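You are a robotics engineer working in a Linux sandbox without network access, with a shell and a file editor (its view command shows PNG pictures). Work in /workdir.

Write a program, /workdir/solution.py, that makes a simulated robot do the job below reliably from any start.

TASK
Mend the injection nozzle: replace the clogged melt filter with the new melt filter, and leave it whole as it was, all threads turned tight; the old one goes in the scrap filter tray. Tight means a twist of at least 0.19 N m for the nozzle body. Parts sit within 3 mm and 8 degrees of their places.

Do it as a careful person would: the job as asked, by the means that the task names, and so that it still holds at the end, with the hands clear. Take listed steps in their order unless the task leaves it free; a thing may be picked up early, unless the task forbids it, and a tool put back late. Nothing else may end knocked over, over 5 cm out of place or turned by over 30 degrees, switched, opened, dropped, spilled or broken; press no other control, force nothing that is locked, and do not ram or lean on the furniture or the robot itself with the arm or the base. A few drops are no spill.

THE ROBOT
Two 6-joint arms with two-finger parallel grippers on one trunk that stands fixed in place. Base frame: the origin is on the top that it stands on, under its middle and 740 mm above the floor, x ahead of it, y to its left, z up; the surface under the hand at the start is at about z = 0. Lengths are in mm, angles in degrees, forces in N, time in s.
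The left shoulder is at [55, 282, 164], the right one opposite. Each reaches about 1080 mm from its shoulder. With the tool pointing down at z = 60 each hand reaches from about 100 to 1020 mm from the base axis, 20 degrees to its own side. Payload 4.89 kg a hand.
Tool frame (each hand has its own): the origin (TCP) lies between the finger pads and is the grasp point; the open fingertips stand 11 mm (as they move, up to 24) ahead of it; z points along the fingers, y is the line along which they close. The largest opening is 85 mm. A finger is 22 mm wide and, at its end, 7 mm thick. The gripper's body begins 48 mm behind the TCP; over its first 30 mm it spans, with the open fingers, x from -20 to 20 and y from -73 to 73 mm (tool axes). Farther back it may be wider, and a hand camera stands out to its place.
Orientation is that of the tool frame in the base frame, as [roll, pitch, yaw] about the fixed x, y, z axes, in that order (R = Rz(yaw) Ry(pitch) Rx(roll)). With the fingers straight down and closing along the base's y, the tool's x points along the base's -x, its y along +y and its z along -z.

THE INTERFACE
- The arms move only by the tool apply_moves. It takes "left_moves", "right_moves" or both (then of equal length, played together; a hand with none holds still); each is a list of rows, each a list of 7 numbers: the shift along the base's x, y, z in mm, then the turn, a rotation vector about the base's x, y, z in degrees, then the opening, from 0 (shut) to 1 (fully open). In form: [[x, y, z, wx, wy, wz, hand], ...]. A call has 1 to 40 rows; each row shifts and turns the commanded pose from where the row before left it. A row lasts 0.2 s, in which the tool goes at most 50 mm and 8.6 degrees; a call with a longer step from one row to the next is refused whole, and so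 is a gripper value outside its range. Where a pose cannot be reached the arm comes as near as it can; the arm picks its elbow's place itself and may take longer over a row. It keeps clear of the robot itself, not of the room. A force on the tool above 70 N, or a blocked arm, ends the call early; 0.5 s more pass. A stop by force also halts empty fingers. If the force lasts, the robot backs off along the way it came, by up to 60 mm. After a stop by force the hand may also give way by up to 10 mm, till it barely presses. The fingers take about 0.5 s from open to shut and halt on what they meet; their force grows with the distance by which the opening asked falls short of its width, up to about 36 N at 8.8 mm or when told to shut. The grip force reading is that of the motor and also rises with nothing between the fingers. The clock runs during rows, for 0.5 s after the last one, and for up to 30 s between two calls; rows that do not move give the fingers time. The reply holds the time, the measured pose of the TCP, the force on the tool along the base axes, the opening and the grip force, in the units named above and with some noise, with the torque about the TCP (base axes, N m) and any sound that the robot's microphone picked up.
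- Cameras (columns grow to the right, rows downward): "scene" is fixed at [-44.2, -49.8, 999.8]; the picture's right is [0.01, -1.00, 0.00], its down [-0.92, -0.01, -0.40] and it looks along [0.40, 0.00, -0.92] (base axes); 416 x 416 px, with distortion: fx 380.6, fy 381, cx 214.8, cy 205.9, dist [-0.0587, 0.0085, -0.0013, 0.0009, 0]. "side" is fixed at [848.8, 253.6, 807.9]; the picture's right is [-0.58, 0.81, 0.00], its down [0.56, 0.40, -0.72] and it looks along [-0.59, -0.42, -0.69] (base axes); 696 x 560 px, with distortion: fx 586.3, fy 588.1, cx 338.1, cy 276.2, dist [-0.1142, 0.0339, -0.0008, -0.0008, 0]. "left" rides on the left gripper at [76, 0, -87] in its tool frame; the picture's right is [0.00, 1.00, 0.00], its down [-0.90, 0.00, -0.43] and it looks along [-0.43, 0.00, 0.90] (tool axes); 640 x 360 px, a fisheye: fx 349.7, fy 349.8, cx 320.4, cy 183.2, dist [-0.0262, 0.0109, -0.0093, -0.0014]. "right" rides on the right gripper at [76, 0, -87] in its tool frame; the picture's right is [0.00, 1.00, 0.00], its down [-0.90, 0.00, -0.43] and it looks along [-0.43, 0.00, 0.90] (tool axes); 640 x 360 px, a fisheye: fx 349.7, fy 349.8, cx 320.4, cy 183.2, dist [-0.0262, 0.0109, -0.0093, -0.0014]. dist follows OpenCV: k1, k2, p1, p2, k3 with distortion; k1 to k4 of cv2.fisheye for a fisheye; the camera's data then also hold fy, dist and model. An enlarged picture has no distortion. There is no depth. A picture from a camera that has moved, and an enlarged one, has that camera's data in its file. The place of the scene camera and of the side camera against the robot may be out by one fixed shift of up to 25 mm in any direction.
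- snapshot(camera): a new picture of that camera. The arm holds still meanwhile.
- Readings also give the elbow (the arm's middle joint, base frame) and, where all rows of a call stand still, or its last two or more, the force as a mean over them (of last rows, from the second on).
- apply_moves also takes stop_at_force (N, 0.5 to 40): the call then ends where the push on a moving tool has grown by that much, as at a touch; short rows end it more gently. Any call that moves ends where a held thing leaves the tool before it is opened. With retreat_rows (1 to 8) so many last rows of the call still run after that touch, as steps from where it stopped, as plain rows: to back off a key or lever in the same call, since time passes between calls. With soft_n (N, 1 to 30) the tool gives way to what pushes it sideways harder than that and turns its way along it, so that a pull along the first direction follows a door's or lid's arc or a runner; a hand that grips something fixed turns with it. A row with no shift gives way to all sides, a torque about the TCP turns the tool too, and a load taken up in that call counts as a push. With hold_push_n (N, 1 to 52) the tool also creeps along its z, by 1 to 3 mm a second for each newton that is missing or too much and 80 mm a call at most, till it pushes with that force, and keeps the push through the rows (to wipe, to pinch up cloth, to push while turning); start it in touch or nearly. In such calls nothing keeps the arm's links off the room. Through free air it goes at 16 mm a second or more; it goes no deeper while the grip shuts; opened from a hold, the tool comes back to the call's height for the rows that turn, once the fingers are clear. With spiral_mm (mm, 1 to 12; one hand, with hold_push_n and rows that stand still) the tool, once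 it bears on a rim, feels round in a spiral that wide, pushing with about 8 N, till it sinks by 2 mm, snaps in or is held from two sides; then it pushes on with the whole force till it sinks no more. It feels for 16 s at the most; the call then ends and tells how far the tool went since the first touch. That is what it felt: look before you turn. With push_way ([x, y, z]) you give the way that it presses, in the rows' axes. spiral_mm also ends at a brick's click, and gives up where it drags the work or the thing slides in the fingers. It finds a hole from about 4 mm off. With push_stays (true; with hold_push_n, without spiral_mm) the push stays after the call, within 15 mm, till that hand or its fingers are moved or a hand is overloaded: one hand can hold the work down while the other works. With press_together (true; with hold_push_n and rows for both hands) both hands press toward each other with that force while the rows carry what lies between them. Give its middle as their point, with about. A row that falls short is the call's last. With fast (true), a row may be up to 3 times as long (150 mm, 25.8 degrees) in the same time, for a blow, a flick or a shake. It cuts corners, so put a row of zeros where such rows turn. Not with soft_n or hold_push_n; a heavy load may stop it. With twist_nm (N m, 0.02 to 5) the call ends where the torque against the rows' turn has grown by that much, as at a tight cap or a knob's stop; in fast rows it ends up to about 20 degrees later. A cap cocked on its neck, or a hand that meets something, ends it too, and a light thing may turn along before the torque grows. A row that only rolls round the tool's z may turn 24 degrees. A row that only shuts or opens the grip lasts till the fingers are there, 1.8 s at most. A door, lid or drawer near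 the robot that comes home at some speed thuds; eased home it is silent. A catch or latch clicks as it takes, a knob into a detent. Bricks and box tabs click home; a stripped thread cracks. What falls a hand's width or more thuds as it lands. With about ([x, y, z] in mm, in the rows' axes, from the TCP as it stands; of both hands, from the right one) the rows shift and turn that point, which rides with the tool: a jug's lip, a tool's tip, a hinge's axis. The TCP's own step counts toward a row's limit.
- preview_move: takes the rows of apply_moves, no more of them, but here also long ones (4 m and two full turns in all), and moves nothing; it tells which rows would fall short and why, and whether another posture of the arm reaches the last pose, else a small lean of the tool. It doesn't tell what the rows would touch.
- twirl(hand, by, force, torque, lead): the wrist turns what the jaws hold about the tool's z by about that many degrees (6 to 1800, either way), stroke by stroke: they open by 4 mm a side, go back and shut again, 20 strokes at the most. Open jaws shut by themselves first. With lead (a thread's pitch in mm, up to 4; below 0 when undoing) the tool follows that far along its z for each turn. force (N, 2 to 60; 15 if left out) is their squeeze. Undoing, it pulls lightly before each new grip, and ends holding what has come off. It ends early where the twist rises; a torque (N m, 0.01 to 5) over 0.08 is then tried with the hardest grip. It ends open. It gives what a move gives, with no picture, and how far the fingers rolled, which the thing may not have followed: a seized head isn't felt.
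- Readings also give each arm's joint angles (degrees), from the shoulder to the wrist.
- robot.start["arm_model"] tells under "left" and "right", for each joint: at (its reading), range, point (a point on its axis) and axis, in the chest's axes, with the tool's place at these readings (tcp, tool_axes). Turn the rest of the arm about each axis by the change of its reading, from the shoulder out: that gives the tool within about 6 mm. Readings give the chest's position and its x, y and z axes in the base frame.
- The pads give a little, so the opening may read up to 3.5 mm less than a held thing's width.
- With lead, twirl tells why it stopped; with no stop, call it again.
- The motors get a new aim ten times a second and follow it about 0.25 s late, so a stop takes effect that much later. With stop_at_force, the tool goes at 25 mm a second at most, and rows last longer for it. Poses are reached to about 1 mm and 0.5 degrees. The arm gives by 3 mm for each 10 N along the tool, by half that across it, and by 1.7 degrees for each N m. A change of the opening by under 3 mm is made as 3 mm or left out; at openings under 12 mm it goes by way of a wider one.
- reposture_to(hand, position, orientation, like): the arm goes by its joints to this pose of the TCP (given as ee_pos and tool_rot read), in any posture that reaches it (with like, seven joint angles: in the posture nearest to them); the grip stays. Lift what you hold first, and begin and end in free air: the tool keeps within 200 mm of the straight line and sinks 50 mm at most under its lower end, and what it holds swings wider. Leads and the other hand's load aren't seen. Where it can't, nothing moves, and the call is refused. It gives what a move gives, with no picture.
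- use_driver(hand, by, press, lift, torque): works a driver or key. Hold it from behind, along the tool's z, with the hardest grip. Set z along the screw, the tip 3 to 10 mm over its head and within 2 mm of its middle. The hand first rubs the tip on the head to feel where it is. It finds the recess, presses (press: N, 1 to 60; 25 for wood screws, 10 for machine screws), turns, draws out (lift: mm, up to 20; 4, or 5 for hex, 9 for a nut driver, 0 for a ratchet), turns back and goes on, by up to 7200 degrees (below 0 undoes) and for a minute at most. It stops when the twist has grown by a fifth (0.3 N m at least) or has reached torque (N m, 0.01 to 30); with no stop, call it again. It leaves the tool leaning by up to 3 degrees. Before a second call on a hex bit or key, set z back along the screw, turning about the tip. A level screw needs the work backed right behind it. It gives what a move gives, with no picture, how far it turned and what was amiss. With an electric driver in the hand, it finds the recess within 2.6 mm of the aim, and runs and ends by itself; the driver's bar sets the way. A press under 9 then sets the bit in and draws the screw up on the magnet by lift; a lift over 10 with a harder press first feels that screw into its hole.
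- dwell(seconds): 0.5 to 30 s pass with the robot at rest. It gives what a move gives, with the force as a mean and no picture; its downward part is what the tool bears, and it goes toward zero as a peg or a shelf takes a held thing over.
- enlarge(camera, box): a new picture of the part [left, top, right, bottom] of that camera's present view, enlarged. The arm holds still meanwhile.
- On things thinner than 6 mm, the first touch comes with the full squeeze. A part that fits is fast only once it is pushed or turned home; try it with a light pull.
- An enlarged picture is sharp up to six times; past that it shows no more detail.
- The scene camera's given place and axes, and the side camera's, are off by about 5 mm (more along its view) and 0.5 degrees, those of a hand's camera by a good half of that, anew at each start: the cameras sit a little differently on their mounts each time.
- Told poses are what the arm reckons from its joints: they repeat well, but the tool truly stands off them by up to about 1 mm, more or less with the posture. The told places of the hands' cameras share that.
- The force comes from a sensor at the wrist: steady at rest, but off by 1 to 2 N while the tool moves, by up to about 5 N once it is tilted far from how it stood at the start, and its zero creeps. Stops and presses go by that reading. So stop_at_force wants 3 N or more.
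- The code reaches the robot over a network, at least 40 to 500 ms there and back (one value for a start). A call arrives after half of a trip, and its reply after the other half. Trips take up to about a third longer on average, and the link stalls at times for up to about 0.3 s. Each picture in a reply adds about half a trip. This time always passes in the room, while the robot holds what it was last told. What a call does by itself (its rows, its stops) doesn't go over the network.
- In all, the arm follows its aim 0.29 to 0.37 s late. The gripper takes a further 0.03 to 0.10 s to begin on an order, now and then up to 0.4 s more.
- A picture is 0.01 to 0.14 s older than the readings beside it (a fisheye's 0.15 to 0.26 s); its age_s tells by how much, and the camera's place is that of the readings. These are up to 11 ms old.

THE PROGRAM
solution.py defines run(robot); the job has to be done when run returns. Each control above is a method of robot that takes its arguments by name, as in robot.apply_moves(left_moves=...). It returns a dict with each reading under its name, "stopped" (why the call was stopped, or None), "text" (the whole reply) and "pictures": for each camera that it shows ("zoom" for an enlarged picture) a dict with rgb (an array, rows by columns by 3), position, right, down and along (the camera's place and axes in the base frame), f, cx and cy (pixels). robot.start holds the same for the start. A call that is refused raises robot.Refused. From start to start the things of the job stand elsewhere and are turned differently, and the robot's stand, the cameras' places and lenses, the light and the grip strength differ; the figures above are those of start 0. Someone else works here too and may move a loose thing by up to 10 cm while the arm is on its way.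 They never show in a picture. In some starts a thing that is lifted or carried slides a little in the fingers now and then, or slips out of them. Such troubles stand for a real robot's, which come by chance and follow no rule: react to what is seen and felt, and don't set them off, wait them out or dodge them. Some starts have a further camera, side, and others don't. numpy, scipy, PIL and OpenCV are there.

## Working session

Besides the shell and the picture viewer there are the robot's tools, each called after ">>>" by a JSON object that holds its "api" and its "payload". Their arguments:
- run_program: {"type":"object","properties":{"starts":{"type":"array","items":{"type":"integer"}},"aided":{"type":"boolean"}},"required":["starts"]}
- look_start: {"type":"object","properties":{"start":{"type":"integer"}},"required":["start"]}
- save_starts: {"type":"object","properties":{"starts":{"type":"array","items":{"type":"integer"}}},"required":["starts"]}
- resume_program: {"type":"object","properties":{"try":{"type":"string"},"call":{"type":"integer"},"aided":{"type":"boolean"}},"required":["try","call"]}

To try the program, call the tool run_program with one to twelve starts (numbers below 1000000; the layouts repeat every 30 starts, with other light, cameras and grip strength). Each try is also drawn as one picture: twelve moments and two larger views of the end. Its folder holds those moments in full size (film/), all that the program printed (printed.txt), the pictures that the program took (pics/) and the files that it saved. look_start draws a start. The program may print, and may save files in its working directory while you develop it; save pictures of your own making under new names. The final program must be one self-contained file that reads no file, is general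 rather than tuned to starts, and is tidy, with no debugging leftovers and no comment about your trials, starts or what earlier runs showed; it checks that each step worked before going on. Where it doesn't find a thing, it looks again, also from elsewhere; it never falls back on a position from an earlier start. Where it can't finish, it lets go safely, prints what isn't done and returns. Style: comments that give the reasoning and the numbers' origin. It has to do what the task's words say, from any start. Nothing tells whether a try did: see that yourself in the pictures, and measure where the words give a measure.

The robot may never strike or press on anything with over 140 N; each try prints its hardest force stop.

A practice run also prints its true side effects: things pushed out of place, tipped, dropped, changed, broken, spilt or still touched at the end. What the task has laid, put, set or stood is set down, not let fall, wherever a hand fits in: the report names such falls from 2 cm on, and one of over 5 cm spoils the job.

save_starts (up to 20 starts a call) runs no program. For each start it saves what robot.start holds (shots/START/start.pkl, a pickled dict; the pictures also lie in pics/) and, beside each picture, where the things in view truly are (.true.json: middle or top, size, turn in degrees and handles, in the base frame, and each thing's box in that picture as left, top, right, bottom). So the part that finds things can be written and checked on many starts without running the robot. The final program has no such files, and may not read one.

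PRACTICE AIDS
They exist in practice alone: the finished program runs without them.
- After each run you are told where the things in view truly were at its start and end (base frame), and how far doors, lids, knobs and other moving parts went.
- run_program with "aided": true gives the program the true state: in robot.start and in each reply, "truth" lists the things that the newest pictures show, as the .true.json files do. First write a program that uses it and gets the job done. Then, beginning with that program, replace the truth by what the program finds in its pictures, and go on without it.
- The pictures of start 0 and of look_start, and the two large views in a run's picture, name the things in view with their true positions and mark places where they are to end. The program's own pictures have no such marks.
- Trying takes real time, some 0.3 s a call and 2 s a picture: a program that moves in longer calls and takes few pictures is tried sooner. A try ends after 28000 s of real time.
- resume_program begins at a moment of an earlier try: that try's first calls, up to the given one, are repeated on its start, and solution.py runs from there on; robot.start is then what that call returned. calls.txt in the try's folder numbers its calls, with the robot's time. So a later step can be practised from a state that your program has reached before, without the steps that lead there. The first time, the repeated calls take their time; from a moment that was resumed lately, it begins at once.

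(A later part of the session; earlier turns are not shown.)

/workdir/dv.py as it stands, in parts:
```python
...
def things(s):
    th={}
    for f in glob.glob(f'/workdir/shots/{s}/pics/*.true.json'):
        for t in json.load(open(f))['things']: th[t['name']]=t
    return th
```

```bash
cd /workdir && cat src/e_cell.py src/f_job.py
```

```text
COMFORT = 12.0  # mm of clearance beyond which one way is as good as another
STUB_TOP = 58.0
TRAY_FLOOR = 4.0
# Yaws against the arm's heading and tilts to try, the plainest first.
SLANTS = sorted(itertools.product(range(-165, 166, 15), (0, -10, 10, -20, 20, -30, 30)),
                key=lambda slant: 20 * abs(slant[1]) + abs(slant[0]))


class Cell:
    """What stands where, and how the arms get about among it."""

    def __init__(self, robot):
        self.robot = robot
        self.hands = [Hand(robot, "left"), Hand(robot, "right")]  # the working hand comes first
        # The palm is 48 mm behind the TCP and must clear the tip; the fingertips reach 24 mm ahead
        # and must clear the hexagon, the stub and the table. That fixes the grip heights.
        self.band = Part("heater band", BAND, width=43, radius=27, height=32, grip=26, seat=62)
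        self.body = Part("nozzle body", BODY, width=35, radius=24, height=90, grip=63, seat=40)
        self.old = Part("clogged filter", FILTER, width=18, radius=9, height=46, grip=43, seat=42)
        self.new = Part("new filter", FILTER, width=18, radius=9, height=46, grip=43, seat=42)
        self.parts = [self.band, self.body, self.old, self.new]
        self.plate = self.tray = self.leaflet = None
        self.floor = 0.0  # the gripper stays above this
        self.overview = []

    @property
    def hand(self):
        return self.hands[0]

    def solids(self, ignore=()):
        solids = [post((0, 0), 55, 100), post((-35, 0), 45, 900)]  # the camera mast between the arms
        if self.plate is not None:
            solids += [block(self.plate, 62, 42, 15), block(self.plate, 44, 22, 34), post(self.plate, 28, 40)]
            solids += [] if "stub" in ignore else [post(self.plate, 14, STUB_TOP)]
        if self.tray is not None:
            solids += [block((*placed([u, v, 0], self.tray)[:2], self.tray[2]), du, dv, 25)
                       for u, v, du, dv in ((62, 0, 3, 45), (-62, 0, 3, 45), (0, 42, 65, 3), (0, -42, 65, 3))]
        if self.leaflet is not None:
            axes = turn("z", self.leaflet[2])
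            solids += [Solid(placed(on_board([(210, 152)])[0], self.leaflet), (213, 5, 154), axes=axes @ turn("x", -30)),
                       Solid(placed([0, 45, 75], self.leaflet), (115, 55, 75), axes=axes)]
        return solids + [post(p.foot, p.radius, p.foot[2] + p.height)
                         for p in self.parts if p.foot is not None and p not in ignore]

    def room(self, hand, poses, opening, ignore=(), other_pose=None, load=None):
        """Least clearance of an arm, and of what it carries, at each pose."""
        other = self.hands[hand is self.hand]
        centres, radii, slack = hand.body(poses, opening)
        lowest = (centres[:, -len(gripper_balls(opening)):, 2] - gripper_balls(opening)[:, 3]).min(1)
        if load:
            rim = np.array([turn("z", a) @ (load.radius - 4, 0, h - load.grip)
                            for a in range(0, 360, 45) for h in (4, 20, 36)])
            centres = np.concatenate([centres, poses[:, None, :3] + rim], 1)
            radii = np.append(radii, np.full(len(rim), 4.0))
        other_centres, other_radii, _ = other.body(np.array([other.pose if other_pose is None else other_pose]), 85)
        # The table's height is known far better than anything on it, so 3 mm over it is room enough.
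        gaps = [slack, lowest - self.floor + COMFORT - 3, ball_gap(centres, radii, other_centres, other_radii) - 10]
        return np.min(gaps + [(solid.distance(centres) - radii).min(1) for solid in self.solids(ignore)], 0)

    def choose(self, options, opening, ignore=(), hands=None):
        """Pick a hand and one of its options, each a row of poses, the best liked first; the other arm makes way."""
        best = (-np.inf,)
        for hand in hands or self.hands:
            other = self.hands[hand is self.hand]
            poses = hand.unwound(options(hand))
            for rest in sorted(other.rests(), key=lambda pose: np.linalg.norm((pose - other.pose)[:3])):
                if best[0] < COMFORT - 2:
                    room = self.room(hand, poses.reshape(-1, 5), opening, ignore, rest).reshape(len(poses), -1)
                    room = np.minimum(room.min(1), COMFORT)
                    if room.max() > best[0] + 2:
                        best = room.max(), hand, other, rest, poses[np.argmax(room)]
        if best[0] < 0:
            raise Failed("there is no room for the arm")
        _, hand, other, rest, poses = best
        if np.linalg.norm((rest - other.pose)[:3]) > 20:
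            self.travel(other, rest)
        self.hands = [hand, other]
        return poses

    def travel(self, hand, goal):
        """Go to a pose by the shortest clear way: up, across or round the shoulder, and down."""
        start = hand.pose
        routes = []
        for rise, fall, bend in itertools.product((0, 110, 160, 220, 300, 360), (0, 110, 160, 220, 300, 360), (0, 1)):
            a, b = at_height(start, max(rise, start[2])), at_height(goal, max(fall, goal[2]))
            middle = (a + b) / 2
            out = [pose[:2] - hand.shoulder[:2] for pose in (a, middle, b)]
            middle[:2] += bend * out[1] * (np.linalg.norm([out[0], out[2]], axis=1).mean() / np.linalg.norm(out[1]) - 1)
            corners = [start] + [q for p, q in zip((start, a, middle, b), (a, middle, b, goal)) if np.abs(q - p).max() > 0.01]
            routes.append((np.linalg.norm(np.diff(corners + [goal], axis=0)[:, :3], axis=1).sum(), corners))

        def room(poses):
            return self.room(hand, poses, hand.opening, load=hand.load).min()

        need = min(COMFORT, room(np.array([start, goal]))) - 1
        best = (-np.inf,)
        for _, corners in sorted(routes, key=lambda route: route[0]):
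            best = max(best, (room(sampled(corners, 12)), corners), key=lambda route: route[0])
            if best[0] >= need:
                break
        if best[0] < min(need, 0):
            raise Failed("there is no clear way for the %s arm" % hand.side)
        stopped = hand.follow(sampled(best[1], 40)[1:]) if len(best[1]) > 1 else None
        self.check_load(hand)
        if stopped or np.abs(hand.pose - goal).max() > 6:
            raise Failed("the %s arm did not get where it was sent (%s)" % (hand.side, stopped or "out of reach"))

    def check_load(self, hand):
        if hand.load and abs(hand.width - hand.load.width) > 4:
            raise Dropped("the %s left the fingers" % hand.load.name)

    def slanted(self, hand, points, slants=SLANTS):
        """Options that bring the TCP to the points in turn, one for each yaw and tilt."""
        points = np.array(points, float)
        return np.array([np.column_stack([points, hand.heading(points) + yaw, np.full(len(points), tilt)])
                         for yaw, tilt in slants])


class Dropped(Failed):
    """The hand has lost what it held."""


PITCH = 2.0  # mm a turn
THREAD = 1080.0  # degrees from the start of the thread to the seat
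SWING = 150.0  # a stroke turns the wrist this far either side of its middle


class Job(Cell):

    # Looking

    def survey(self):
        scene = View(self.robot.start["pictures"]["scene"])
        self.plate, score = find_pattern([scene], PLATE, (550, 0), 540, np.arange(0, 180, 20))
        if score < 0.45:
            raise Failed("the fixture is not in sight")
        self.tray, _ = find_pattern([scene], TRAY, self.plate, 450, np.arange(0, 180, 30), 20)
        rough = self.plate
        middle = (self.plate[:2] + self.tray[:2]) / 2
        self.hands.sort(key=lambda hand: np.linalg.norm(middle + (0, 80) - hand.shoulder[:2]))
        self.floor = 280.0
        self.choose(lambda hand: self.survey_poses(hand, 300), 85)
        self.overview = self.circle(300)
        wide = [view for view, _ in self.overview]
        scene.origin[:2] += self.plate[:2] - rough[:2]
        self.leaflet, score = find_pattern(wide + [scene], LEAFLET, self.plate, 420, np.arange(0, 360, 10), 20)
        self.note("leaflet", self.leaflet, score)
        if score < 0.45:
            self.leaflet = None
        self.floor = 0.0
        for part in (self.band, self.body, self.old):
            part.foot = np.array([*self.plate[:2], part.seat])
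        near = [view for _, view in self.overview + self.circle(195)]
        self.calibrate(near, 130)
        self.overview = wide
        for view in wide:
            view.retrim(self.hand.trim)
        self.leaflet, score = find_pattern(wide + [scene], LEAFLET, self.leaflet, 20, self.leaflet[2] + span(6, 3), 10)
        self.note("leaflet", self.leaflet, score)
        self.tray, score = find_pattern(wide, TRAY, self.plate, 450, np.arange(0, 180, 30), 20)
        self.note("tray", self.tray, score)
        self.band.yaw, score = terminal_yaw(near, self.band.foot)
        self.band_home = self.band.yaw
        self.note("terminal", self.band.yaw, score)
        self.search(self.new, wide)

    def note(self, *what):
        pass

    def survey_poses(self, hand, z):
        """Options for three views of the fixture a third of a turn apart, drawn toward the shoulder if need be."""
        back = hand.shoulder[:2] - self.plate[:2]
        spots = [(*(self.plate[:2] + back / np.linalg.norm(back) * d), z) for d in (0, 25, 50, 80)]
        sense = 1 if hand.pose[3] < hand.heading(hand.pose) else -1
        return np.array([[(*spot, hand.heading(spot) + sense * yaw, 0) for yaw in (-120, 0, 120)] for spot in spots])

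    def circle(self, z):
        hand = self.hand
        views = []
        for pose in self.choose(lambda hand: self.survey_poses(hand, z), 85, hands=[hand]):
            self.travel(hand, pose)
            wide = hand.glance() if z > 250 else None
            if wide and not views:
                self.plate, score = find_pattern([wide], PLATE, self.plate, 70, np.arange(0, 180, 10), 8)
                self.note("plate", self.plate, score)
            views.append((wide, hand.close_up(placed(np.vstack([SCREWS, 130 * UP]), self.plate), 18)))
        return views

    def calibrate(self, views, tip_height):
        hand = self.hand
        hand.trim, hand.plate, misfit = fit_camera(views, self.plate, tip_height)
        self.note("calibrated", hand.side, hand.trim, hand.plate, len(misfit), np.median(misfit), misfit.max())
        if np.median(misfit) > 0.8:
            raise Failed("the views of the fixture do not agree")
        self.plate = hand.plate
        for part in self.parts:
            if part.foot is not None and part.foot[2] > 30:
                part.foot[:2] = self.plate[:2]

    def candidates(self, part, views, centre, reach):
        """Likely feet of a part that stands on the table, the best first."""
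        feet = grid(centre[0] + span(reach, 2.5), centre[1] + span(reach, 2.5), [0])
        feet = feet[np.min([solid.distance(feet + 5 * UP) for solid in self.solids([part])], 0) > 0.7 * part.radius]
        around = np.array([turn("z", a) @ (part.radius + 9, 0, 0) for a in range(0, 360, 45)])
        feet = feet[np.concatenate([shown(views, "table", some[:, None] + around).mean(1)
                                    for some in np.array_split(feet, len(feet) // 20000 + 1)]) > 0.4]
        if not len(feet):
            return []
        scores = np.array([part.outline.score(view, feet, UP, 1.0) for view in views])
        return peaks(feet, scores.sum(0) + scores.max(0), 4, 25)

    def search(self, part, views):
        for guess in self.candidates(part, views, self.plate, 340):
            part.foot = guess
            self.travel(self.hand, self.choose(lambda hand: self.look_poses(hand, guess, part), 85, hands=[self.hand])[0])
            if self.measure(part, 10):
                return
        part.foot = None
        raise Failed("the %s is not in sight" % part.name)

    def look_poses(self, hand, foot, part):
        poses = self.slanted(hand, [foot + part.height * UP])
        return np.concatenate([backed(poses, d) for d in (90, 150, 240)])

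    def measure(self, part, reach):
        """Look closely where a standing part should be, and correct its place if it is there."""
        view = self.hand.close_up([part.foot, part.foot + part.height * UP], part.radius + reach + 4)
        foot, score = part.outline.find_standing(view, part.foot, reach)
        self.note("measured", part.name, foot, score)
        if score < 0.33:
            return None
        part.foot = foot
        return view

    # Handling

    def take(self, part, grasp):
        """From over a standing part, go down round it and shut the fingers."""
        hand = self.hand
        if hand.line(grasp, step=5, stop_at_force=8):
            return False
        hand.settle(grasp)
        return self.shut_on(part)

    def shut_on(self, part):
        hand = self.hand
        hand.jaws(0)
        self.note("took", part.name, hand.width, hand.pose, hand.force)
        if abs(hand.width - part.width) > 2.5:
            return False
        hand.load, self.held_yaw, part.foot = part, part.yaw - hand.pose[3], None
        return True

    def lift(self, z):
        hand = self.hand
        stopped = hand.line(at_height(hand.pose, z), step=5, stop_at_force=15, still=0)
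        self.check_load(hand)
        if stopped:
            raise Failed("the hand is caught as it rises (%s)" % stopped)

    def release(self):
        """Open in two steps, since a sudden opening can flick a light part, and rise clear of the part."""
        hand, part = self.hand, self.hand.load
        part.yaw = hand.pose[3] + self.held_yaw
        hand.load = None
        hand.jaws(hand.width + 5, part.width + 20)
        hand.line(at_height(hand.pose, max(part.foot[2] + part.height, self.stack_top(part.foot)) + 40), step=15, still=0)

    def stack_top(self, xy):
        return max([0] + [p.foot[2] + p.height for p in self.parts
                          if p.foot is not None and np.linalg.norm(p.foot[:2] - xy[:2]) < 10])

    def lower(self, z, force=4):
        """Go down until the held part bears on something, at most to 4 mm under height z of its foot."""
        hand, part = self.hand, self.hand.load
        goal = at_height(hand.pose, z + part.grip)
        stopped = None
        if hand.pose[2] > goal[2] + 12:
            stopped = hand.line(at_height(goal, goal[2] + 8), step=5, stop_at_force=force + 1, still=0)
        if not stopped:
            stopped = hand.line(at_height(goal, goal[2] - 4), step=1.5, stop_at_force=force, still=0)
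        self.check_load(hand)
        self.note("lowered", part.name, hand.pose[2] - goal[2], hand.pose, hand.force, stopped)
        return hand.pose[2] - goal[2] if stopped else None

    def set_down(self, pose, z):
        hand, part = self.hand, self.hand.load
        self.travel(hand, at_height(pose, z + part.grip + (40 if z else 20)))
        over = self.lower(z)
        if over is None or over > 12:
            raise Failed("the %s found no footing" % part.name)
        part.foot = np.array([*hand.pose[:2], z])
        self.release()

    def parking(self, part, yaws):
        """A free spot of table near the fixture, as the pose that sets the part down there."""
        spots = grid(self.plate[0] + span(300, 15), self.plate[1] + span(300, 15), [0])
        disc = np.array([turn("z", a) @ (r, 0, 0) for a in range(0, 360, 30) for r in (15, 35, 55)], np.float32)
        table = np.max([shown([view], "table", spots[:, None] + disc) for view in self.overview], 0)
        spots = spots[np.sort(table, 1)[:, 1] > 0.5]
        gap = np.min([solid.distance(spots + 10 * UP) for solid in self.solids()], 0)
        others = [self.plate[:2]] + [p.foot[:2] for p in self.parts if p.foot is not None]
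        apart = np.linalg.norm(spots[:, None, :2] - np.array(others), axis=2)
        # 130 mm keeps the camera, which stands out 97 mm, off the other parts at any yaw.
        cost = apart[:, 0] + 5 * np.maximum(130 - apart.min(1), 0) + 5 * np.maximum(60 - gap, 0)
        spots = spots[np.argsort(cost)[:60]]

        def options(hand):
            return [[(x, y, z, hand.heading((x, y)) + yaw + more, 0) for z in (part.grip, part.height + 80) for more in (0, -30, 30)]
                    for x, y, _ in spots for yaw in yaws]

        pose = self.choose(options, part.width + 20, hands=[self.hand])[0]
        self.note("parking", part.name, pose)
        return pose

    def nearest_yaws(self):
        """Yaws against the heading, beginning with the one that the hand has."""
        now = self.hand.pose[3] - self.hand.heading(self.hand.pose)
        return sorted(range(-120, 121, 30), key=lambda yaw: abs(yaw - now))

    def at_fixture(self, part, yaw, tilt=0.0, foot=None):
        return np.array([*self.plate[:2], (part.seat if foot is None else foot) + part.grip, yaw, tilt])

    def fetch(self, part, options):
        """Pick a part up from the table; options(hand) gives rows of poses that begin with the grasp."""
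        for _ in range(6):
            def with_approach(hand):
                poses = np.array(options(hand))
                return np.concatenate([poses, backed(poses[:, :1], part.height - part.grip + 70)], 1)

            *poses, above = self.choose(with_approach, part.width + 20, [part, "stub"] + self.mounted())
            hand = self.hand
            if hand.plate is None:
                self.calibrate([view for _, view in self.circle(260) + self.circle(195)], 0)
                continue
            self.plate = hand.plate
            hand.jaws(part.width + 20)
            self.travel(hand, above)
            was, yaw = part.foot, part.yaw
            view = self.measure(part, 10)
            if not view:
                self.search(part, [hand.glance()])
                continue
            if part is self.band:
                seen, score = terminal_yaw([view], part.foot)
                self.note("terminal", seen, score, yaw)
                part.yaw = seen if score > 0.2 else yaw + 120
            if np.linalg.norm(part.foot - was) > 5 or abs(wrap(part.yaw - yaw)) > 15:
                continue
            poses[0][:2] = part.foot[:2]
            if self.take(part, poses[0]):
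                return poses
            hand.jaws(part.width + 20)
            hand.line(above, step=10)
        raise Failed("the %s cannot be picked up" % part.name)

    def mounted(self):
        return [part for part in self.parts if part.foot is not None and part.foot[2] > 30]

    def take_from_fixture(self, part, options):
        *poses, = self.choose(options, part.width + 20, ["stub"] + self.mounted())
        hand = self.hand
        hand.jaws(part.width + 20)
        self.travel(hand, at_height(poses[0], self.stack_top(self.plate) + 40))
        if not self.take(part, poses[0]):
            raise Failed("the %s cannot be gripped" % part.name)
        return poses

    def roll(self, degrees, lead=0.0, step=20.0, **options):
        """Turn the hand about the upright, anticlockwise from above if positive, rising by lead mm a turn."""
        rows = math.ceil(abs(degrees) / step)
        return self.hand.send([np.array([0, 0, lead / 360, 0, 0, 1]) * degrees / rows] * rows, **options)

    def regrip(self, yaw, foot):
        """Let the body go, turn the wrist back and take it again."""
        hand, body = self.hand, self.body
        body.yaw, hand.load = hand.pose[3] + self.held_yaw, None
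        hand.jaws(hand.width + 5, body.width + 12)
        self.roll(yaw - hand.pose[3], step=23)
        hand.line(self.at_fixture(body, yaw, foot=foot))
        if not self.shut_on(body):
            raise Failed("the nozzle body cannot be gripped again")

    # The steps

    def take_off_band(self):
        band = self.band
        poses = self.take_from_fixture(band, lambda hand: [
            [self.at_fixture(band, band.yaw + side + more)] for more in (0, 20, -20, 40, -40) for side in (180, 0)])
        self.lift(130 + band.grip + COMFORT + 2)
        self.set_down(self.parking(band, self.nearest_yaws()), 0)

    def take_off_body(self):
        body = self.body
        low, *_, high = self.take_from_fixture(body, lambda hand: [
            [self.at_fixture(body, hand.heading(self.plate) + yaw) for yaw in np.linspace(a, a + size, 21)]
            for size in (2 * SWING, 240, 180, 120, 60) for a in np.arange(-SWING, SWING - size + 1, 30)])
        hand = self.hand
        self.body_home = body.yaw
        goal = THREAD + 40
        while True:
            turned = hand.pose[3] + self.held_yaw - self.body_home
            if turned < goal - 5:
                if hand.pose[3] > high[3] - 5:
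                    self.regrip(low[3], body.seat + PITCH * min(turned, THREAD) / 360)
                stopped = self.roll(min(high[3] - hand.pose[3], goal - turned), PITCH, step=15, still=1)
                self.note("undo", turned, hand.pose, hand.force, hand.torque, stopped)
                continue
            if not hand.line(at_height(hand.pose, hand.pose[2] + 6), step=1.5, stop_at_force=12, still=0):
                break
            if goal > THREAD + 720:
                raise Failed("the nozzle body does not come off its thread")
            hand.line(self.at_fixture(body, hand.pose[3], foot=body.seat + PITCH * THREAD / 360))
            goal += 120
        self.lift(self.stack_top(self.plate) + body.grip + COMFORT + 2)
        self.set_down(self.parking(body, self.nearest_yaws()), 0)

    def scrap_old_filter(self):
        old = self.old

        def options(hand):
            return np.concatenate([self.slanted(hand, [(*self.plate[:2], old.seat + old.grip),
                                                       spot + old.grip * UP, spot + (old.grip + 60) * UP])[:, None]
                                   for spot in placed([(u, 0, TRAY_FLOOR) for u in (0, 25, -25)], self.tray)], 1).reshape(-1, 3, 5)

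        _, pose, _ = self.take_from_fixture(old, options)
        self.lift(STUB_TOP + old.grip + COMFORT + 2)
        self.set_down(pose, TRAY_FLOOR)

    def mount(self, part, pose, clear, foot):
        """Carry the held part over the fixture and lower it until its foot is at the given height."""
        hand = self.hand
        above = at_height(pose, clear + part.grip + COMFORT + 2)
        self.travel(hand, above)
        near = at_height(pose, clear + part.grip + 5)
        hand.line(near, step=10)
        hand.settle(near)
        self.note("over", part.name, hand.pose - near)
        over = self.lower(foot, force=6)
        if over is None or over > 2.5:
            hand.send([], still=10, hold_push_n=10, spiral_mm=3)
            self.note("spiral", hand.pose, hand.force, hand.pose[2] - part.grip - foot)
            if hand.pose[2] - part.grip - foot > 2.5:
                raise Failed("the %s does not go home" % part.name)

    def fit_new_filter(self):
        new = self.new
        _, pose = self.fetch(new, lambda hand: self.slanted(
            hand, [new.foot + new.grip * UP, (*self.plate[:2], new.seat + new.grip)]))
        self.lift(new.grip + 20)
        self.mount(new, pose, STUB_TOP, new.seat)
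        new.foot = np.array([*self.plate[:2], new.seat])
        self.release()

    def turned_grasps(self, part, home, yaws):
        return [[(*part.foot[:2], part.grip, yaw, 0), self.at_fixture(part, yaw + home - part.yaw)] for yaw in yaws]

    def screw_on_body(self):
        body = self.body
        _, pose = self.fetch(body, lambda hand: self.turned_grasps(
            body, self.body_home, hand.heading(self.plate) + np.arange(150, -151, -15) + body.yaw - self.body_home))
        hand = self.hand
        self.lift(body.grip + 20)
        start = body.seat + PITCH * THREAD / 360
        self.mount(body, pose, self.stack_top(self.plate), start)
        first = hand.pose[3] + self.held_yaw
        heading = hand.heading(self.plate)
        for _ in range(8):
            stopped = self.roll(heading - SWING - hand.pose[3], PITCH, step=12, twist_nm=0.26, soft_n=3, still=2)
            hand.send([], still=3)
            turned = first - hand.pose[3] - self.held_yaw
            self.note("do up", turned, hand.pose, hand.force, hand.torque, stopped)
            if stopped:
                break
            self.regrip(heading + SWING, max(start - PITCH * turned / 360, body.seat))
        body.foot = np.array([*self.plate[:2], body.seat])
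        self.release()

    def slide_on_band(self):
        band = self.band
        _, pose = self.fetch(band, lambda hand: self.turned_grasps(
            band, self.band_home, [band.yaw + side + more for side in (180,) for more in (0, 20, -20, 40, -40)]))
        pose[3] = self.band_home - self.held_yaw
        self.lift(band.grip + 20)
        self.mount(band, self.hand.unwound(pose), 130, band.seat)
        band.foot = np.array([*self.plate[:2], band.seat])
        self.release()

    def stand_clear(self):
        hand = self.hand
        hand.jaws(85)
        self.travel(hand, at_height(hand.pose, 260))


def run(robot):
    job = Job(robot)
    try:
        for step in (job.survey, job.take_off_band, job.take_off_body, job.scrap_old_filter, job.fit_new_filter,
                     job.screw_on_body, job.slide_on_band, job.stand_clear):
            step()
    except (Failed, robot.Refused) as why:
        print("Not done:", why)
```

```bash
cd /workdir && cat src/z_dev.py dl.py dv.py mont.py; ls runs; cat shots/0/pics/*scene*.true.json 2>/dev/null | head -100; ls shots/0 shots/0/pics
```

```text
# ---- development logging
import pickle, time as _time, traceback
np.set_printoptions(precision=2, suppress=True, linewidth=200)
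LOG = []
class Spy:
    def __init__(s, robot):
        s._r = robot; s.start = robot.start; s.Refused = robot.Refused; s.n = 0; s.truth = {}; s.t = 0; s.last = None
        s.take(robot.start)
    def take(s, r):
        t = r.get('truth')
        if isinstance(t, dict): t = t.get('things', t)
        if t: s.truth = {x['name']: x for x in t}
        s.t = r.get('time', s.t)
    def __getattr__(s, name):
        f = getattr(s._r, name)
        def call(**kw):
            s.n += 1
            r = f(**kw); s.take(r)
            extra = [l for l in r['text'].split('\n') if l and not l.startswith(('left_', 'right_', 'chest', 'time', 'right joints', 'left joints', 'stopped in'))]
            if name not in ('snapshot', 'enlarge'):
                s.last = r
                if extra: print('   #%d' % s.n, name, [e[:150] for e in extra], file=FULL)
                if r['stopped']: print('   #%d' % s.n, 'STOP', r['stopped'][:130], file=FULL) if 'was asked' not in r['stopped'] and 'amount asked' not in r['stopped'] else 0
            else:
                h = JOB.hand
                LOG.append(dict(n=s.n, name=name, trim=h.trim.copy(), side=h.side, pose=h.pose.copy(), axes=h.axes.copy(), width=h.width, load=h.load and h.load.name, truth=dict(s.truth), by=[f.name for f in traceback.extract_stack()[-7:-1]]))
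            return r
        return call
NAMES = {'heater band': 'heater band', 'nozzle body': 'nozzle body', 'new filter': 'new melt filter', 'clogged filter': 'clogged melt filter', 'leaflet': 'nozzle leaflet', 'tray': 'scrap', 'terminal': 'heater band'}
def _note(self, *what):
    sp = self.robot
    txt = ' '.join('%.2f' % w if isinstance(w, (float, np.floating)) else str(w)[:60] for w in what)
    for w in what[:2]:
        if isinstance(w, str) and w in NAMES and what[0] in ('measured', 'leaflet', 'tray', 'terminal', 'held') and NAMES[w] in sp.truth:
            t = sp.truth[NAMES[w]]; txt += '   TRUE %s yaw %s tilt %s' % (t.get('centre', t.get('top')), t.get('yaw'), t.get('tilt'))
    print('#%d t=%.0f %s' % (sp.n, sp.t, txt), file=FULL); FULL.flush()
Job.note = _note
_init = Job.__init__
def _init2(self, robot):
    global JOB
    _init(self, robot); JOB = self
Job.__init__ = _init2
def _held(self, tag):
    h = self.hand; p = h.load
    foot = h.pose[:3] - p.grip * UP
    h.close_up([foot, foot + p.height * UP], p.radius + 8)
    self.note('held', p.name, tag, foot + p.height / 2 * UP, wrap(h.pose[3] + self.held_yaw))
_lower = Job.lower
def _lower2(self, *a, **k):
    _held(self, 'before lowering'); return _lower(self, *a, **k)
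Job.lower = _lower2
_run = run
def run(robot):
    global FULL
    FULL = open('log.txt', 'w'); LOG.clear()
    t0 = _time.time(); sp = Spy(robot)
    try:
        _run(sp)
    except Exception:
        traceback.print_exc(); traceback.print_exc(file=FULL)
    print('END calls %d t=%.0f real %.0f' % (sp.n, sp.t, _time.time() - t0), file=FULL); FULL.close()
    pickle.dump(LOG, open('log.pkl', 'wb'))
import pickle,glob,json,cv2,numpy as np
exec(''.join(open(f'/workdir/src/{f}.py').read() for f in ('a_base','b_flat','c_round','d_arm')))
from dv import load,mont
np.set_printoptions(precision=1,suppress=True,linewidth=200)
def entries(run):
    L=pickle.load(open(run+'/log.pkl','rb'))
    if isinstance(L,dict): L=L['pics']
    F=[f for f in sorted(glob.glob(run+'/pics/*.png'),key=lambda f:int(f.split('/')[-1].split('_')[0])) if '/000_' not in f]
    F=F[-len(L):]
    for e,f in zip(L,F): e['file']=f; e['run']=run
    return L
def view(e,trim=None): return View(load(e['file']),e['trim'] if trim is None else trim)
def gam(v): return (255*(v.rgb[:,:,::-1]/255.)**.65).astype(np.uint8).copy()
import json,cv2,numpy as np,glob,pickle
from lib0 import proj
from mont import mont
from scipy.optimize import least_squares
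from scipy.spatial.transform import Rotation as Rot
def load(f):
    c=json.load(open(f.replace('.png','.json')))
    for k in ('position','right','down','along'): c[k]=np.array(c[k],float)
    c['rgb']=cv2.imread(f)[:,:,::-1].copy(); return c
def rectify(c,o,ex,ey,w,h,s=1):
    u,v=np.meshgrid((np.arange(int(w*s))+.5)/s,(np.arange(int(h*s))+.5)/s)
    P=np.array(o)+u[...,None]*np.array(ex)+v[...,None]*np.array(ey)
    q=proj(c,P.reshape(-1,3)).reshape(*u.shape,2).astype(np.float32)
    return cv2.remap(c['rgb'],q[...,0],q[...,1],cv2.INTER_CUBIC)
def things(s):
    th={}
    for f in glob.glob(f'/workdir/shots/{s}/pics/*.true.json'):
        for t in json.load(open(f))['things']: th[t['name']]=t
    return th
import sys,cv2,numpy as np
def mont(files,out,cols=4,w=None,labels=None):
    ims=[cv2.imread(f) if isinstance(f,str) else f for f in files]
    if w: ims=[cv2.resize(i,(w,int(i.shape[0]*w/i.shape[1])),interpolation=cv2.INTER_AREA if w<i.shape[1] else cv2.INTER_CUBIC) for i in ims]
    H=max(i.shape[0] for i in ims);W=max(i.shape[1] for i in ims)
    rows=(len(ims)+cols-1)//cols
    M=np.zeros((rows*H,cols*W,3),np.uint8)
    for k,i in enumerate(ims):
        i=i.copy()
        lab=labels[k] if labels else (files[k][-28:] if isinstance(files[k],str) else str(k))
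        cv2.putText(i,str(lab),(3,14),0,0.45,(0,255,255),1)
        M[k//cols*H:k//cols*H+i.shape[0],k%cols*W:k%cols*W+i.shape[1]]=i
    cv2.imwrite(out,M)
if __name__=='__main__':
    mont(sys.argv[4:],sys.argv[1],int(sys.argv[2]),int(sys.argv[3]) or None)
003_start0
004_start0
005_start0
006_start0
007_start0
008_start0
009_start0
010_start0
011_start0
012_start13
012_start14
012_start18
012_start25
013_start14
{"time_s": 0.0, "things": [{"name": "new melt filter", "centre": [313.0, 41.0, 23.0], "size": [18.0, 18.0, 46.0], "yaw": -177.0, "tilt": 0, "foot_top_z": [0.0, 46.0], "box": [178, 229, 186, 241]}, {"name": "heater band", "centre": [297.0, -40.0, 78.0], "size": [43.0, 48.0, 32.0], "yaw": -90.0, "tilt": 0, "foot_top_z": [62.0, 94.0], "box": [203, 225, 220, 244]}, {"name": "nozzle body", "centre": [300.0, -40.0, 85.0], "size": [41.0, 47.0, 90.0], "yaw": -90.0, "tilt": 0, "foot_top_z": [40.0, 130.0], "box": [204, 222, 219, 246]}, {"name": "scrap", "top": [205.0, 104.0, 4.0], "size": [118.0, 78.0], "yaw": -79.0}, {"name": "nozzle leaflet", "centre": [468.0, -115.0, 133.0], "size": [420.0, 193.0, 265.0], "yaw": -96.0, "tilt": 0, "foot_top_z": [0.0, 265.0], "box": [159, 110, 334, 226]}, {"name": "brass bush", "centre": [576.0, 440.0, 15.0], "size": [22.0, 22.0, 22.0], "yaw": 180.0, "tilt": 0, "foot_top_z": [4.0, 26.0], "box": [52, 149, 59, 157]}, {"name": "parts bin", "centre": [650.0, 480.0, 60.0], "size": [150.0, 240.0, 120.0], "yaw": -89.0, "tilt": 0, "foot_top_z": [0.0, 120.0], "box": [4, 80, 79, 169]}, {"name": "brass bush", "centre": [574.0, 479.0, 15.0], "size": [22.0, 22.0, 22.0], "yaw": 180.0, "tilt": 0, "foot_top_z": [4.0, 26.0], "box": [40, 150, 50, 157]}, {"name": "parts bin", "centre": [650.0, -560.0, 60.0], "size": [150.0, 240.0, 120.0], "yaw": -89.0, "tilt":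 0, "foot_top_z": [0.0, 120.0], "box": [347, 81, 424, 171]}, {"name": "sealing ring", "centre": [591.0, -532.0, 8.0], "size": [41.0, 39.0, 7.0], "yaw": 180.0, "tilt": 0, "foot_top_z": [4.0, 11.0], "box": [370, 146, 379, 158]}, {"name": "brass bush", "centre": [574.0, 520.0, 15.0], "size": [22.0, 22.0, 22.0], "yaw": 180.0, "tilt": 0, "foot_top_z": [4.0, 26.0], "box": [26, 150, 37, 158]}, {"name": "brass bush", "centre": [626.0, 522.0, 15.0], "size": [22.0, 22.0, 22.0], "yaw": 180.0, "tilt": 0, "foot_top_z": [4.0, 26.0], "box": [30, 135, 40, 146]}, {"name": "sealing ring", "centre": [589.0, -586.0, 8.0], "size": [41.0, 39.0, 7.0], "yaw": 180.0, "tilt": 0, "foot_top_z": [4.0, 11.0], "box": [383, 147, 396, 159]}, {"name": "sealing ring", "centre": [649.0, -588.0, 8.0], "size": [41.0, 39.0, 7.0], "yaw": 180.0, "tilt": 0, "foot_top_z": [4.0, 11.0], "box": [380, 131, 393, 143]}]}shots/0:
pics
start.pkl

shots/0/pics:
000_left.json
000_left.png
000_left.true.json
000_right.json
000_right.png
000_right.true.json
000_scene.json
000_scene.png
000_scene.true.json
000_side.json
000_side.png
000_side.true.json
```

View /workdir/runs/011_start0/film.png

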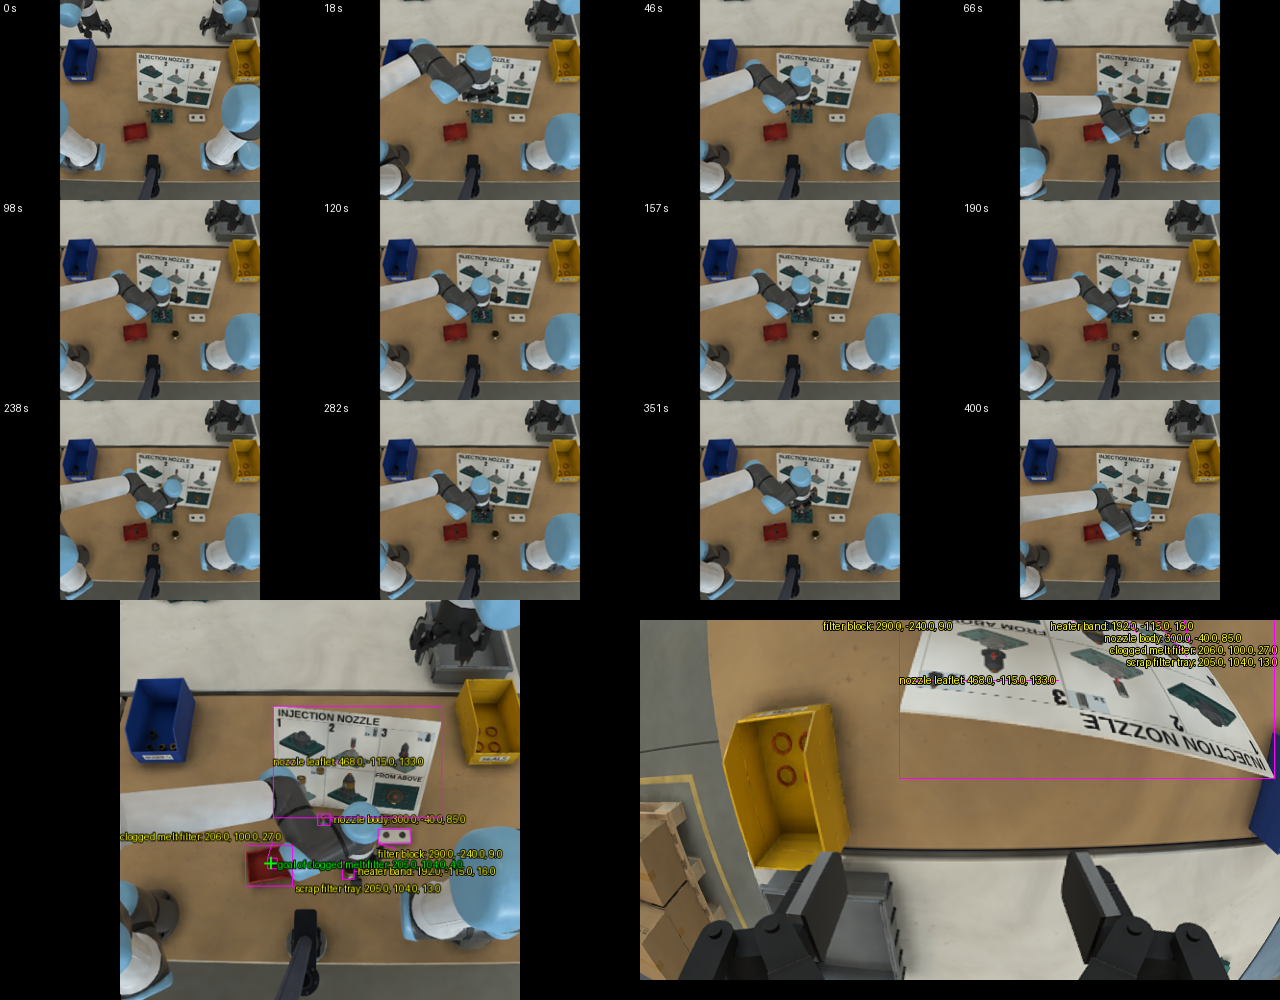

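```bash
cd /workdir && cat runs/011_start0/log.txt | cut -c1-220; ls runs/011_start0; python3 - <<'E'
import sys; sys.path.insert(0,'.')
from dv import things
import numpy as np
for s in range(40):
    t=things(s)
    def f(n):
        x=t.get(n)
        if not x: return '-'
        c=x.get('centre',x.get('top')); return '(%4d,%4d|%4d)'%(c[0],c[1],x['yaw'])
    print(s,f('nozzle body'),'new',f('new melt filter'),'tray',f('scrap'),'leaf',f('nozzle leaflet'),[ (n,int(x.get('centre',x.get('top'))[0]),int(x.get('centre',x.get('top'))[1])) for n,x in t.items() if n not in('nozzle body','new melt filter','scrap','nozzle leaflet','heater band','brass bush','sealing ring','parts bin')])
E
```

```text
#3 t=6 plate [301.   -40.5   88.75] 0.96
#10 t=18 leaflet [ 476.  -110.5  262.5] 0.90   TRUE [468.0, -115.0, 133.0] yaw -96.0 tilt 0
#16 t=32 calibrated left [-1.79  0.47  2.25  0.33 -0.06  0.08] [301.   -39.91  90.22] 28 0.19 0.38
#16 t=32 leaflet [ 474.75 -109.25  262.88] 0.92   TRUE [468.0, -115.0, 133.0] yaw -96.0 tilt 0
#16 t=32 tray [206.   100.09 101.25] 1.00   TRUE [205.0, 104.0, 4.0] yaw -79.0 tilt None
#16 t=32 terminal 180.00 0.52   TRUE [297.0, -40.0, 78.0] yaw -90.0 tilt 0
#18 t=41 measured new filter [313.87  41.59   0.  ] 0.61   TRUE [313.0, 41.0, 23.0] yaw -177.0 tilt 0
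#24 t=57 took heater band 42.80 [ 0.2   0.11 -0.6  -0.2   0.1 ] [-0.4  0.   1.1]
#25 t=61 parking heater band [ 196.   -114.91   26.     -1.68    0.  ]
   #28 STOP stopped in row 9 (left hand): the force on the tool changed by as much as was asked; the commanded pose now lies on the row's line, as far along as th
#28 t=69 lowered heater band -0.60 [ 195.8 -114.8   25.4   -1.5    0.2] [-0.1 -0.6  1.1] stopped in row 9 (left hand): the force on the tool changed by as much as was asked; the commanded pose now li
#37 t=93 took nozzle body 34.80 [-0.2  -0.49  0.6   0.39  0.1 ] [-3.4 -4.   3. ]
#38 t=98 undo 0.00 [300.5 -40.9  99.2 102.4   0.3] [-2.9 -3.5 -0.4] [-0.06 -0.03 -0.05] None
#45 t=113 took nozzle body 34.80 [ 0.1  -0.39  0.04 -0.21  0.2 ] [-0.5 -3.5 -0.3]
#46 t=118 undo 299.40 [300.5 -40.9 100.3 102.9   0.2] [-3.5 -4.9 -3. ] [ 0.02 -0.17 -0.03] None
#53 t=133 took nozzle body 34.80 [-0.1  -0.39  0.37 -0.31 -0.4 ] [-3.6 -4.1 -0.4]
#54 t=138 undo 599.90 [300.3 -40.7 102.3 102.8   0.2] [-3.2 -4.2  0. ] [ 0.09 -0.11 -0.05] None
#61 t=153 took nozzle body 34.40 [ 0.4  -0.39  0.6  -0.31  0.1 ] [ 0.4  0.5 -0.4]
#62 t=157 undo 900.40 [300.  -40.7 103.6  22.1   0.5] [-1.4 -1.1  0.6] [ 0.04  0.19 -0.01] None
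#64 t=162 parking nozzle body [ 121.     -9.91   57.   -183.95    0.  ]
   #67 STOP stopped in row 7 (left hand): the force on the tool changed by as much as was asked; the commanded pose now lies on the row's line, as far along as th
#67 t=174 lowered nozzle body 1.50 [ 122.    -8.8   58.5 -183.9    0.1] [-0.5 -0.9 -4.8] stopped in row 7 (left hand): the force on the tool changed by as much as was asked; the commanded pose now li
#76 t=195 took clogged filter 18.00 [-0.6   0.01 -0.1  -0.31  0.2 ] [-0.1 -1.2 -0.5]
   #80 STOP stopped in row 8 (left hand): the force on the tool changed by as much as was asked; the commanded pose now lies on the row's line, as far along as th
#80 t=205 lowered clogged filter 0.00 [206.3  99.7  47.  -43.2   0. ] [-0.1 -0.9  0.3] stopped in row 8 (left hand): the force on the tool changed by as much as was asked; the commanded pose now li
#86 t=214 measured new filter [313.75  42.09   0.  ] 0.63   TRUE [313.0, 41.0, 23.0] yaw -177.0 tilt 0
#90 t=225 took new filter 18.00 [-0.15 -0.39  0.8  -0.01  0.1 ] [-0.6 -0.3  0.7]
#93 t=231 over new filter [ 0.3   0.01  0.3  -0.01 -0.3 ]
   #95 STOP stopped in row 7 (left hand): the force on the tool changed by as much as was asked; the commanded pose now lies on the row's line, as far along as th
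#95 t=234 lowered new filter 0.80 [300.8  -39.6   85.8  -92.47   9.7 ] [-3.3 -0.8  2. ] stopped in row 7 (left hand): the force on the tool changed by as much as was asked; the commanded pose now li
#101 t=244 measured nozzle body [123.25  -8.3    0.  ] 0.61   TRUE [122.0, -9.0, 45.0] yaw 98.0 tilt 0
#105 t=256 took nozzle body 34.40 [ 0.45  0.4  -0.1  -0.21 -0.3 ] [-1.6  0.7  2.2]
#108 t=267 over nozzle body [ 0.1  -0.19  0.1   0.19  0.  ]
   #109 STOP stopped in row 8 (left hand): the force on the tool changed by as much as was asked; the commanded pose now lies on the row's line, as far along as th
#109 t=269 lowered nozzle body 11.20 [301.4 -40.2 114.2  27.8  -0.1] [ 0.3 -0.8 -2.8] stopped in row 8 (left hand): the force on the tool changed by as much as was asked; the commanded pose now li
   #110 apply_moves ['the left tool went since the first touch: [-1.9, -0.2, -11.5]']
   #110 STOP stopped in row 10 (left hand): it sank and bears again, or is held from two sides; the commanded pose is now the measured one
#110 t=273 spiral [299.6 -40.5 102.8  27.8   0.1] [-0.4 -0.9 -2.7] -0.20
#112 t=280 do up 225.30 [ 300.9  -40.4  101.6 -197.5    0.4] [-0.1 -3.9 -4. ] [ 0.09 -0.1   0.05] None
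#119 t=294 took nozzle body 34.80 [-0.7  -0.89  0.65 -0.01  0.  ] [-3.8  0.1  0.2]
#121 t=302 do up 525.40 [ 300.6  -40.4  100.5 -197.5    0.3] [-0.9 -1.2  0.1] [ 0.11 -0.14 -0.02] None
#128 t=317 took nozzle body 34.80 [-0.5  -0.09  0.02  0.09 -0.2 ] [-2.5 -0.4  0.4]
#130 t=325 do up 825.50 [ 300.2  -40.2   98.5 -197.4   -0. ] [-0.1 -0.2 -0.5] [ 0.04 -0.03 -0.01] None
#137 t=339 took nozzle body 34.40 [-0.7   0.31  0.39 -0.41  0.2 ] [-3.1 -1.6  0.5]
   #138 STOP stopped in row 23 (left hand): the torque grew by the amount asked; the commanded pose is now the measured one
#139 t=346 do up 1072.90 [ 300.   -40.5   97.5 -145.2    0.3] [0.8 0.2 0.3] [ 0.1  -0.04 -0.34] stopped in row 23 (left hand): the torque grew by the amount asked; the commanded pose is now the measured one
#145 t=356 measured heater band [ 195.68 -114.55    0.  ] 0.53   TRUE [192.0, -115.0, 16.0] yaw -91.0 tilt 0
#145 t=356 terminal 0.00 0.00 178.70   TRUE [192.0, -115.0, 16.0] yaw -91.0 tilt 0
#148 t=364 measured heater band [ 195.18 -114.3     0.  ] 0.48   TRUE [192.0, -115.0, 16.0] yaw -91.0 tilt 0
#148 t=364 terminal 179.00 0.78 0.00   TRUE [192.0, -115.0, 16.0] yaw -91.0 tilt 0
#151 t=373 measured heater band [ 195.93 -114.42    0.  ] 0.53   TRUE [192.0, -115.0, 16.0] yaw -91.0 tilt 0
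#151 t=373 terminal 0.00 0.00 179.00   TRUE [192.0, -115.0, 16.0] yaw -91.0 tilt 0
#154 t=382 measured heater band [ 195.3  -114.42    0.  ] 0.48   TRUE [192.0, -115.0, 16.0] yaw -91.0 tilt 0
#154 t=382 terminal 179.00 0.78 0.00   TRUE [192.0, -115.0, 16.0] yaw -91.0 tilt 0
#157 t=391 measured heater band [ 195.68 -114.42    0.  ] 0.54   TRUE [192.0, -115.0, 16.0] yaw -91.0 tilt 0
#157 t=391 terminal 0.00 0.00 179.00   TRUE [192.0, -115.0, 16.0] yaw -91.0 tilt 0
#160 t=400 measured heater band [ 195.05 -114.55    0.  ] 0.50   TRUE [192.0, -115.0, 16.0] yaw -91.0 tilt 0
#160 t=400 terminal 179.00 0.78 0.00   TRUE [192.0, -115.0, 16.0] yaw -91.0 tilt 0
END calls 160 t=400 real 444
calls.txt
film
film.png
log.pkl
log.txt
pics
printed.txt
solution.py
0 ( 300, -40| -90) new ( 313,  41|-177) tray ( 205, 104| -79) leaf ( 468,-115| -96) []
1 ( 300, -90| -90) new ( 377,-147| -50) tray ( 248, 101| -89) leaf ( 608, -67| -77) [('scrap filter tray', 248, 101), ('filter block', 290, -290)]
2 ( 250,  10| -90) new ( 147, -33| 106) tray ( 163, 179| -86) leaf ( 452,  36|-100) [('filter block', 240, -190)]
3 ( 250, -40| -90) new ( 238,-120| 147) tray ( 169, 213|-100) leaf ( 553, -42| -71) []
4 ( 250,  10| -90) new ( 218, -98| 108) tray ( 105, 122| -67) leaf ( 451,  94| -73) [('filter block', 240, -190)]
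5 ( 850, 190|  90) new ( 719, 412|  17) tray ( 988,  38| 112) leaf ( 626, 151| 110) []
6 ( 250,  60| -90) new ( 259, -18|-164) tray ( 130, 190| -98) leaf ( 454, -36| -77) []
7 ( 850, 190|  90) new ( 826, 111| 125) tray ( 852, -90|  81) leaf ( 639,  73| 101) []
8 ( 250,-140| -90) new ( 324,-203| -57) tray ( 171, 128| -88) leaf ( 541,-141| -85) []
9 ( 300,  10| -90) new ( 260, -89| 106) tray ( 178, 130| -94) leaf ( 503, 136| -81) [('filter block', 290, -190)]
10 ( 300, -40| -90) new ( 176,-168| 156) tray ( 200, 116| -68) leaf ( 556, -71|-103) []
11 ( 850, 190|  90) new ( 930, 169| -81) tray ( 958, -23| 100) leaf ( 582, 279|  76) []
12 ( 750, 190|  90) new ( 834, 259|  36) tray ( 749, -64| 116) leaf ( 474, 278| 102) [('scrap filter tray', 749, -64)]
13 ( 850, 190|  90) new ( 949, 191|  92) tray (1003,  43| 110) leaf ( 681, 102|  84) []
14 ( 200,  10| -90) new (  93,-154|   7) tray ( 162, 212| -85) leaf ( 474,  15| -70) []
15 ( 850, 190|  90) new ( 856,  92| 145) tray ( 869, -53|  94) leaf ( 669, 132|  93) [('filter block', 860, 390)]
16 ( 250, -90| -90) new ( 310,-158|  47) tray ( 177, 118| -61) leaf ( 534,-149| -79) []
17 ( 250,  10| -90) new ( 123, -48| -76) tray ( 196, 194| -57) leaf ( 517, 146| -80) [('filter block', 240, -190)]
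18 ( 200, -40| -90) new ( 194,-137|  80) tray (  66, 177| -62) leaf ( 366,  -1| -85) []
19 ( 300,-140| -90) new ( 276,-217| -90) tray ( 184, -16| -76) leaf ( 558, -15| -74) []
20 ( 300, -40| -90) new ( 186,  22|-145) tray ( 342, 127| -64) leaf ( 572,-104| -83) [('filter block', 290, -240)]
21 ( 300, -40| -90) new ( 246, -87|   1) tray ( 193, 197|-107) leaf ( 608, -60|-107) [('filter block', 290, -240)]
22 ( 300,-140| -90) new ( 246, -37|-102) tray ( 347, 127| -75) leaf ( 556, -81| -93) [('scrap filter tray', 347, 127), ('filter block', 290, -340)]
23 ( 250, -90| -90) new ( 312,-108| 135) tray ( 209, 153| -98) leaf ( 474, -59| -82) []
24 ( 250, -90| -90) new ( 336,-108|-170) tray ( 172, 103| -64) leaf ( 524,-218| -92) []
25 ( 300,-140| -90) new ( 222,-380| 105) tray ( 213,  97|-102) leaf ( 494,-180| -78) [('filter block', 290, -340)]
26 ( 300, -40| -90) new ( 291,-126| -14) tray ( 165, 137|-106) leaf ( 488, -16|-100) [('filter block', 290, -240)]
27 ( 250, -90| -90) new ( 150,-122|  -4) tray ( 135,  96| -53) leaf ( 523, -41|-102) []
28 ( 300, -90| -90) new ( 261,-190|-159) tray ( 250, 127| -93) leaf ( 476, -37| -97) [('filter block', 290, -290)]
29 ( 250,-140| -90) new ( 281,-237|-164) tray ( 156,  62|-126) leaf ( 422, -89| -93) []
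30 ( 300, -40| -90) new ( 313,  41|-177) tray ( 205, 104| -79) leaf ( 468,-115| -96) [('filter block', 290, -240)]
31 ( 300, -90| -90) new ( 377,-146| -50) tray ( 248, 101| -89) leaf ( 608, -67| -77) [('filter block', 290, -290)]
32 ( 250,  10| -90) new ( 147, -33| 106) tray ( 163, 179| -86) leaf ( 452,  36|-100) []
33 ( 250, -40| -90) new ( 238,-120| 147) tray ( 169, 213|-100) leaf ( 553, -42| -71) []
34 ( 250,  10| -90) new ( 218, -98| 108) tray ( 105, 122| -67) leaf ( 451,  93| -73) []
35 ( 850, 190|  90) new ( 719, 412|  17) tray ( 988,  38| 112) leaf ( 626, 151| 110) []
36 ( 250,  60| -90) new ( 259, -18|-164) tray ( 130, 190| -98) leaf ( 454, -36| -77) []
37 ( 850, 190|  90) new ( 826, 111| 125) tray ( 852, -90|  81) leaf ( 639,  73| 101) []
38 ( 250,-140| -90) new ( 324,-202| -57) tray ( 171, 128| -88) leaf ( 541,-140| -84) []
39 ( 300,  10| -90) new ( 260, -89| 106) tray ( 178, 130| -94) leaf ( 503, 136| -81) [('filter block', 290, -190)]
```

```bash
cd /workdir && ls v | head -80; ls runs/003_start0/pics | head -40; cat runs/011_start0/printed.txt; cat runs/013_start14/calls.txt | head -20
```

```text
cal0.npy
m.png
000_left.json
000_left.png
000_right.json
000_right.png
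000_scene.json
000_scene.png
000_side.json
000_side.png
001_zoom.json
001_zoom.png
002_zoom.json
002_zoom.png
003_zoom.json
003_zoom.png
004_zoom.json
004_zoom.png
005_zoom.json
005_zoom.png
006_zoom.json
006_zoom.png
007_zoom.json
007_zoom.png
Not done: the heater band cannot be picked up
1 3.0 s apply_moves
2 6.3 s apply_moves
3 6.6 s snapshot
4 7.0 s enlarge
5 12.1 s apply_moves
6 12.3 s snapshot
7 12.7 s enlarge
8 17.7 s apply_moves
9 18.0 s snapshot
10 18.3 s enlarge
11 21.6 s apply_moves
12 21.9 s enlarge
13 26.9 s apply_moves
14 27.2 s enlarge
15 31.9 s apply_moves
16 32.1 s enlarge
17 41.2 s apply_moves
18 41.5 s enlarge
19 43.3 s apply_moves
20 46.6 s apply_moves
```

```bash
cd /workdir && python3 mont.py v/m.png 3 420 runs/003_start0/pics/00[1-6]_zoom.png
```

```text
(no output)
```

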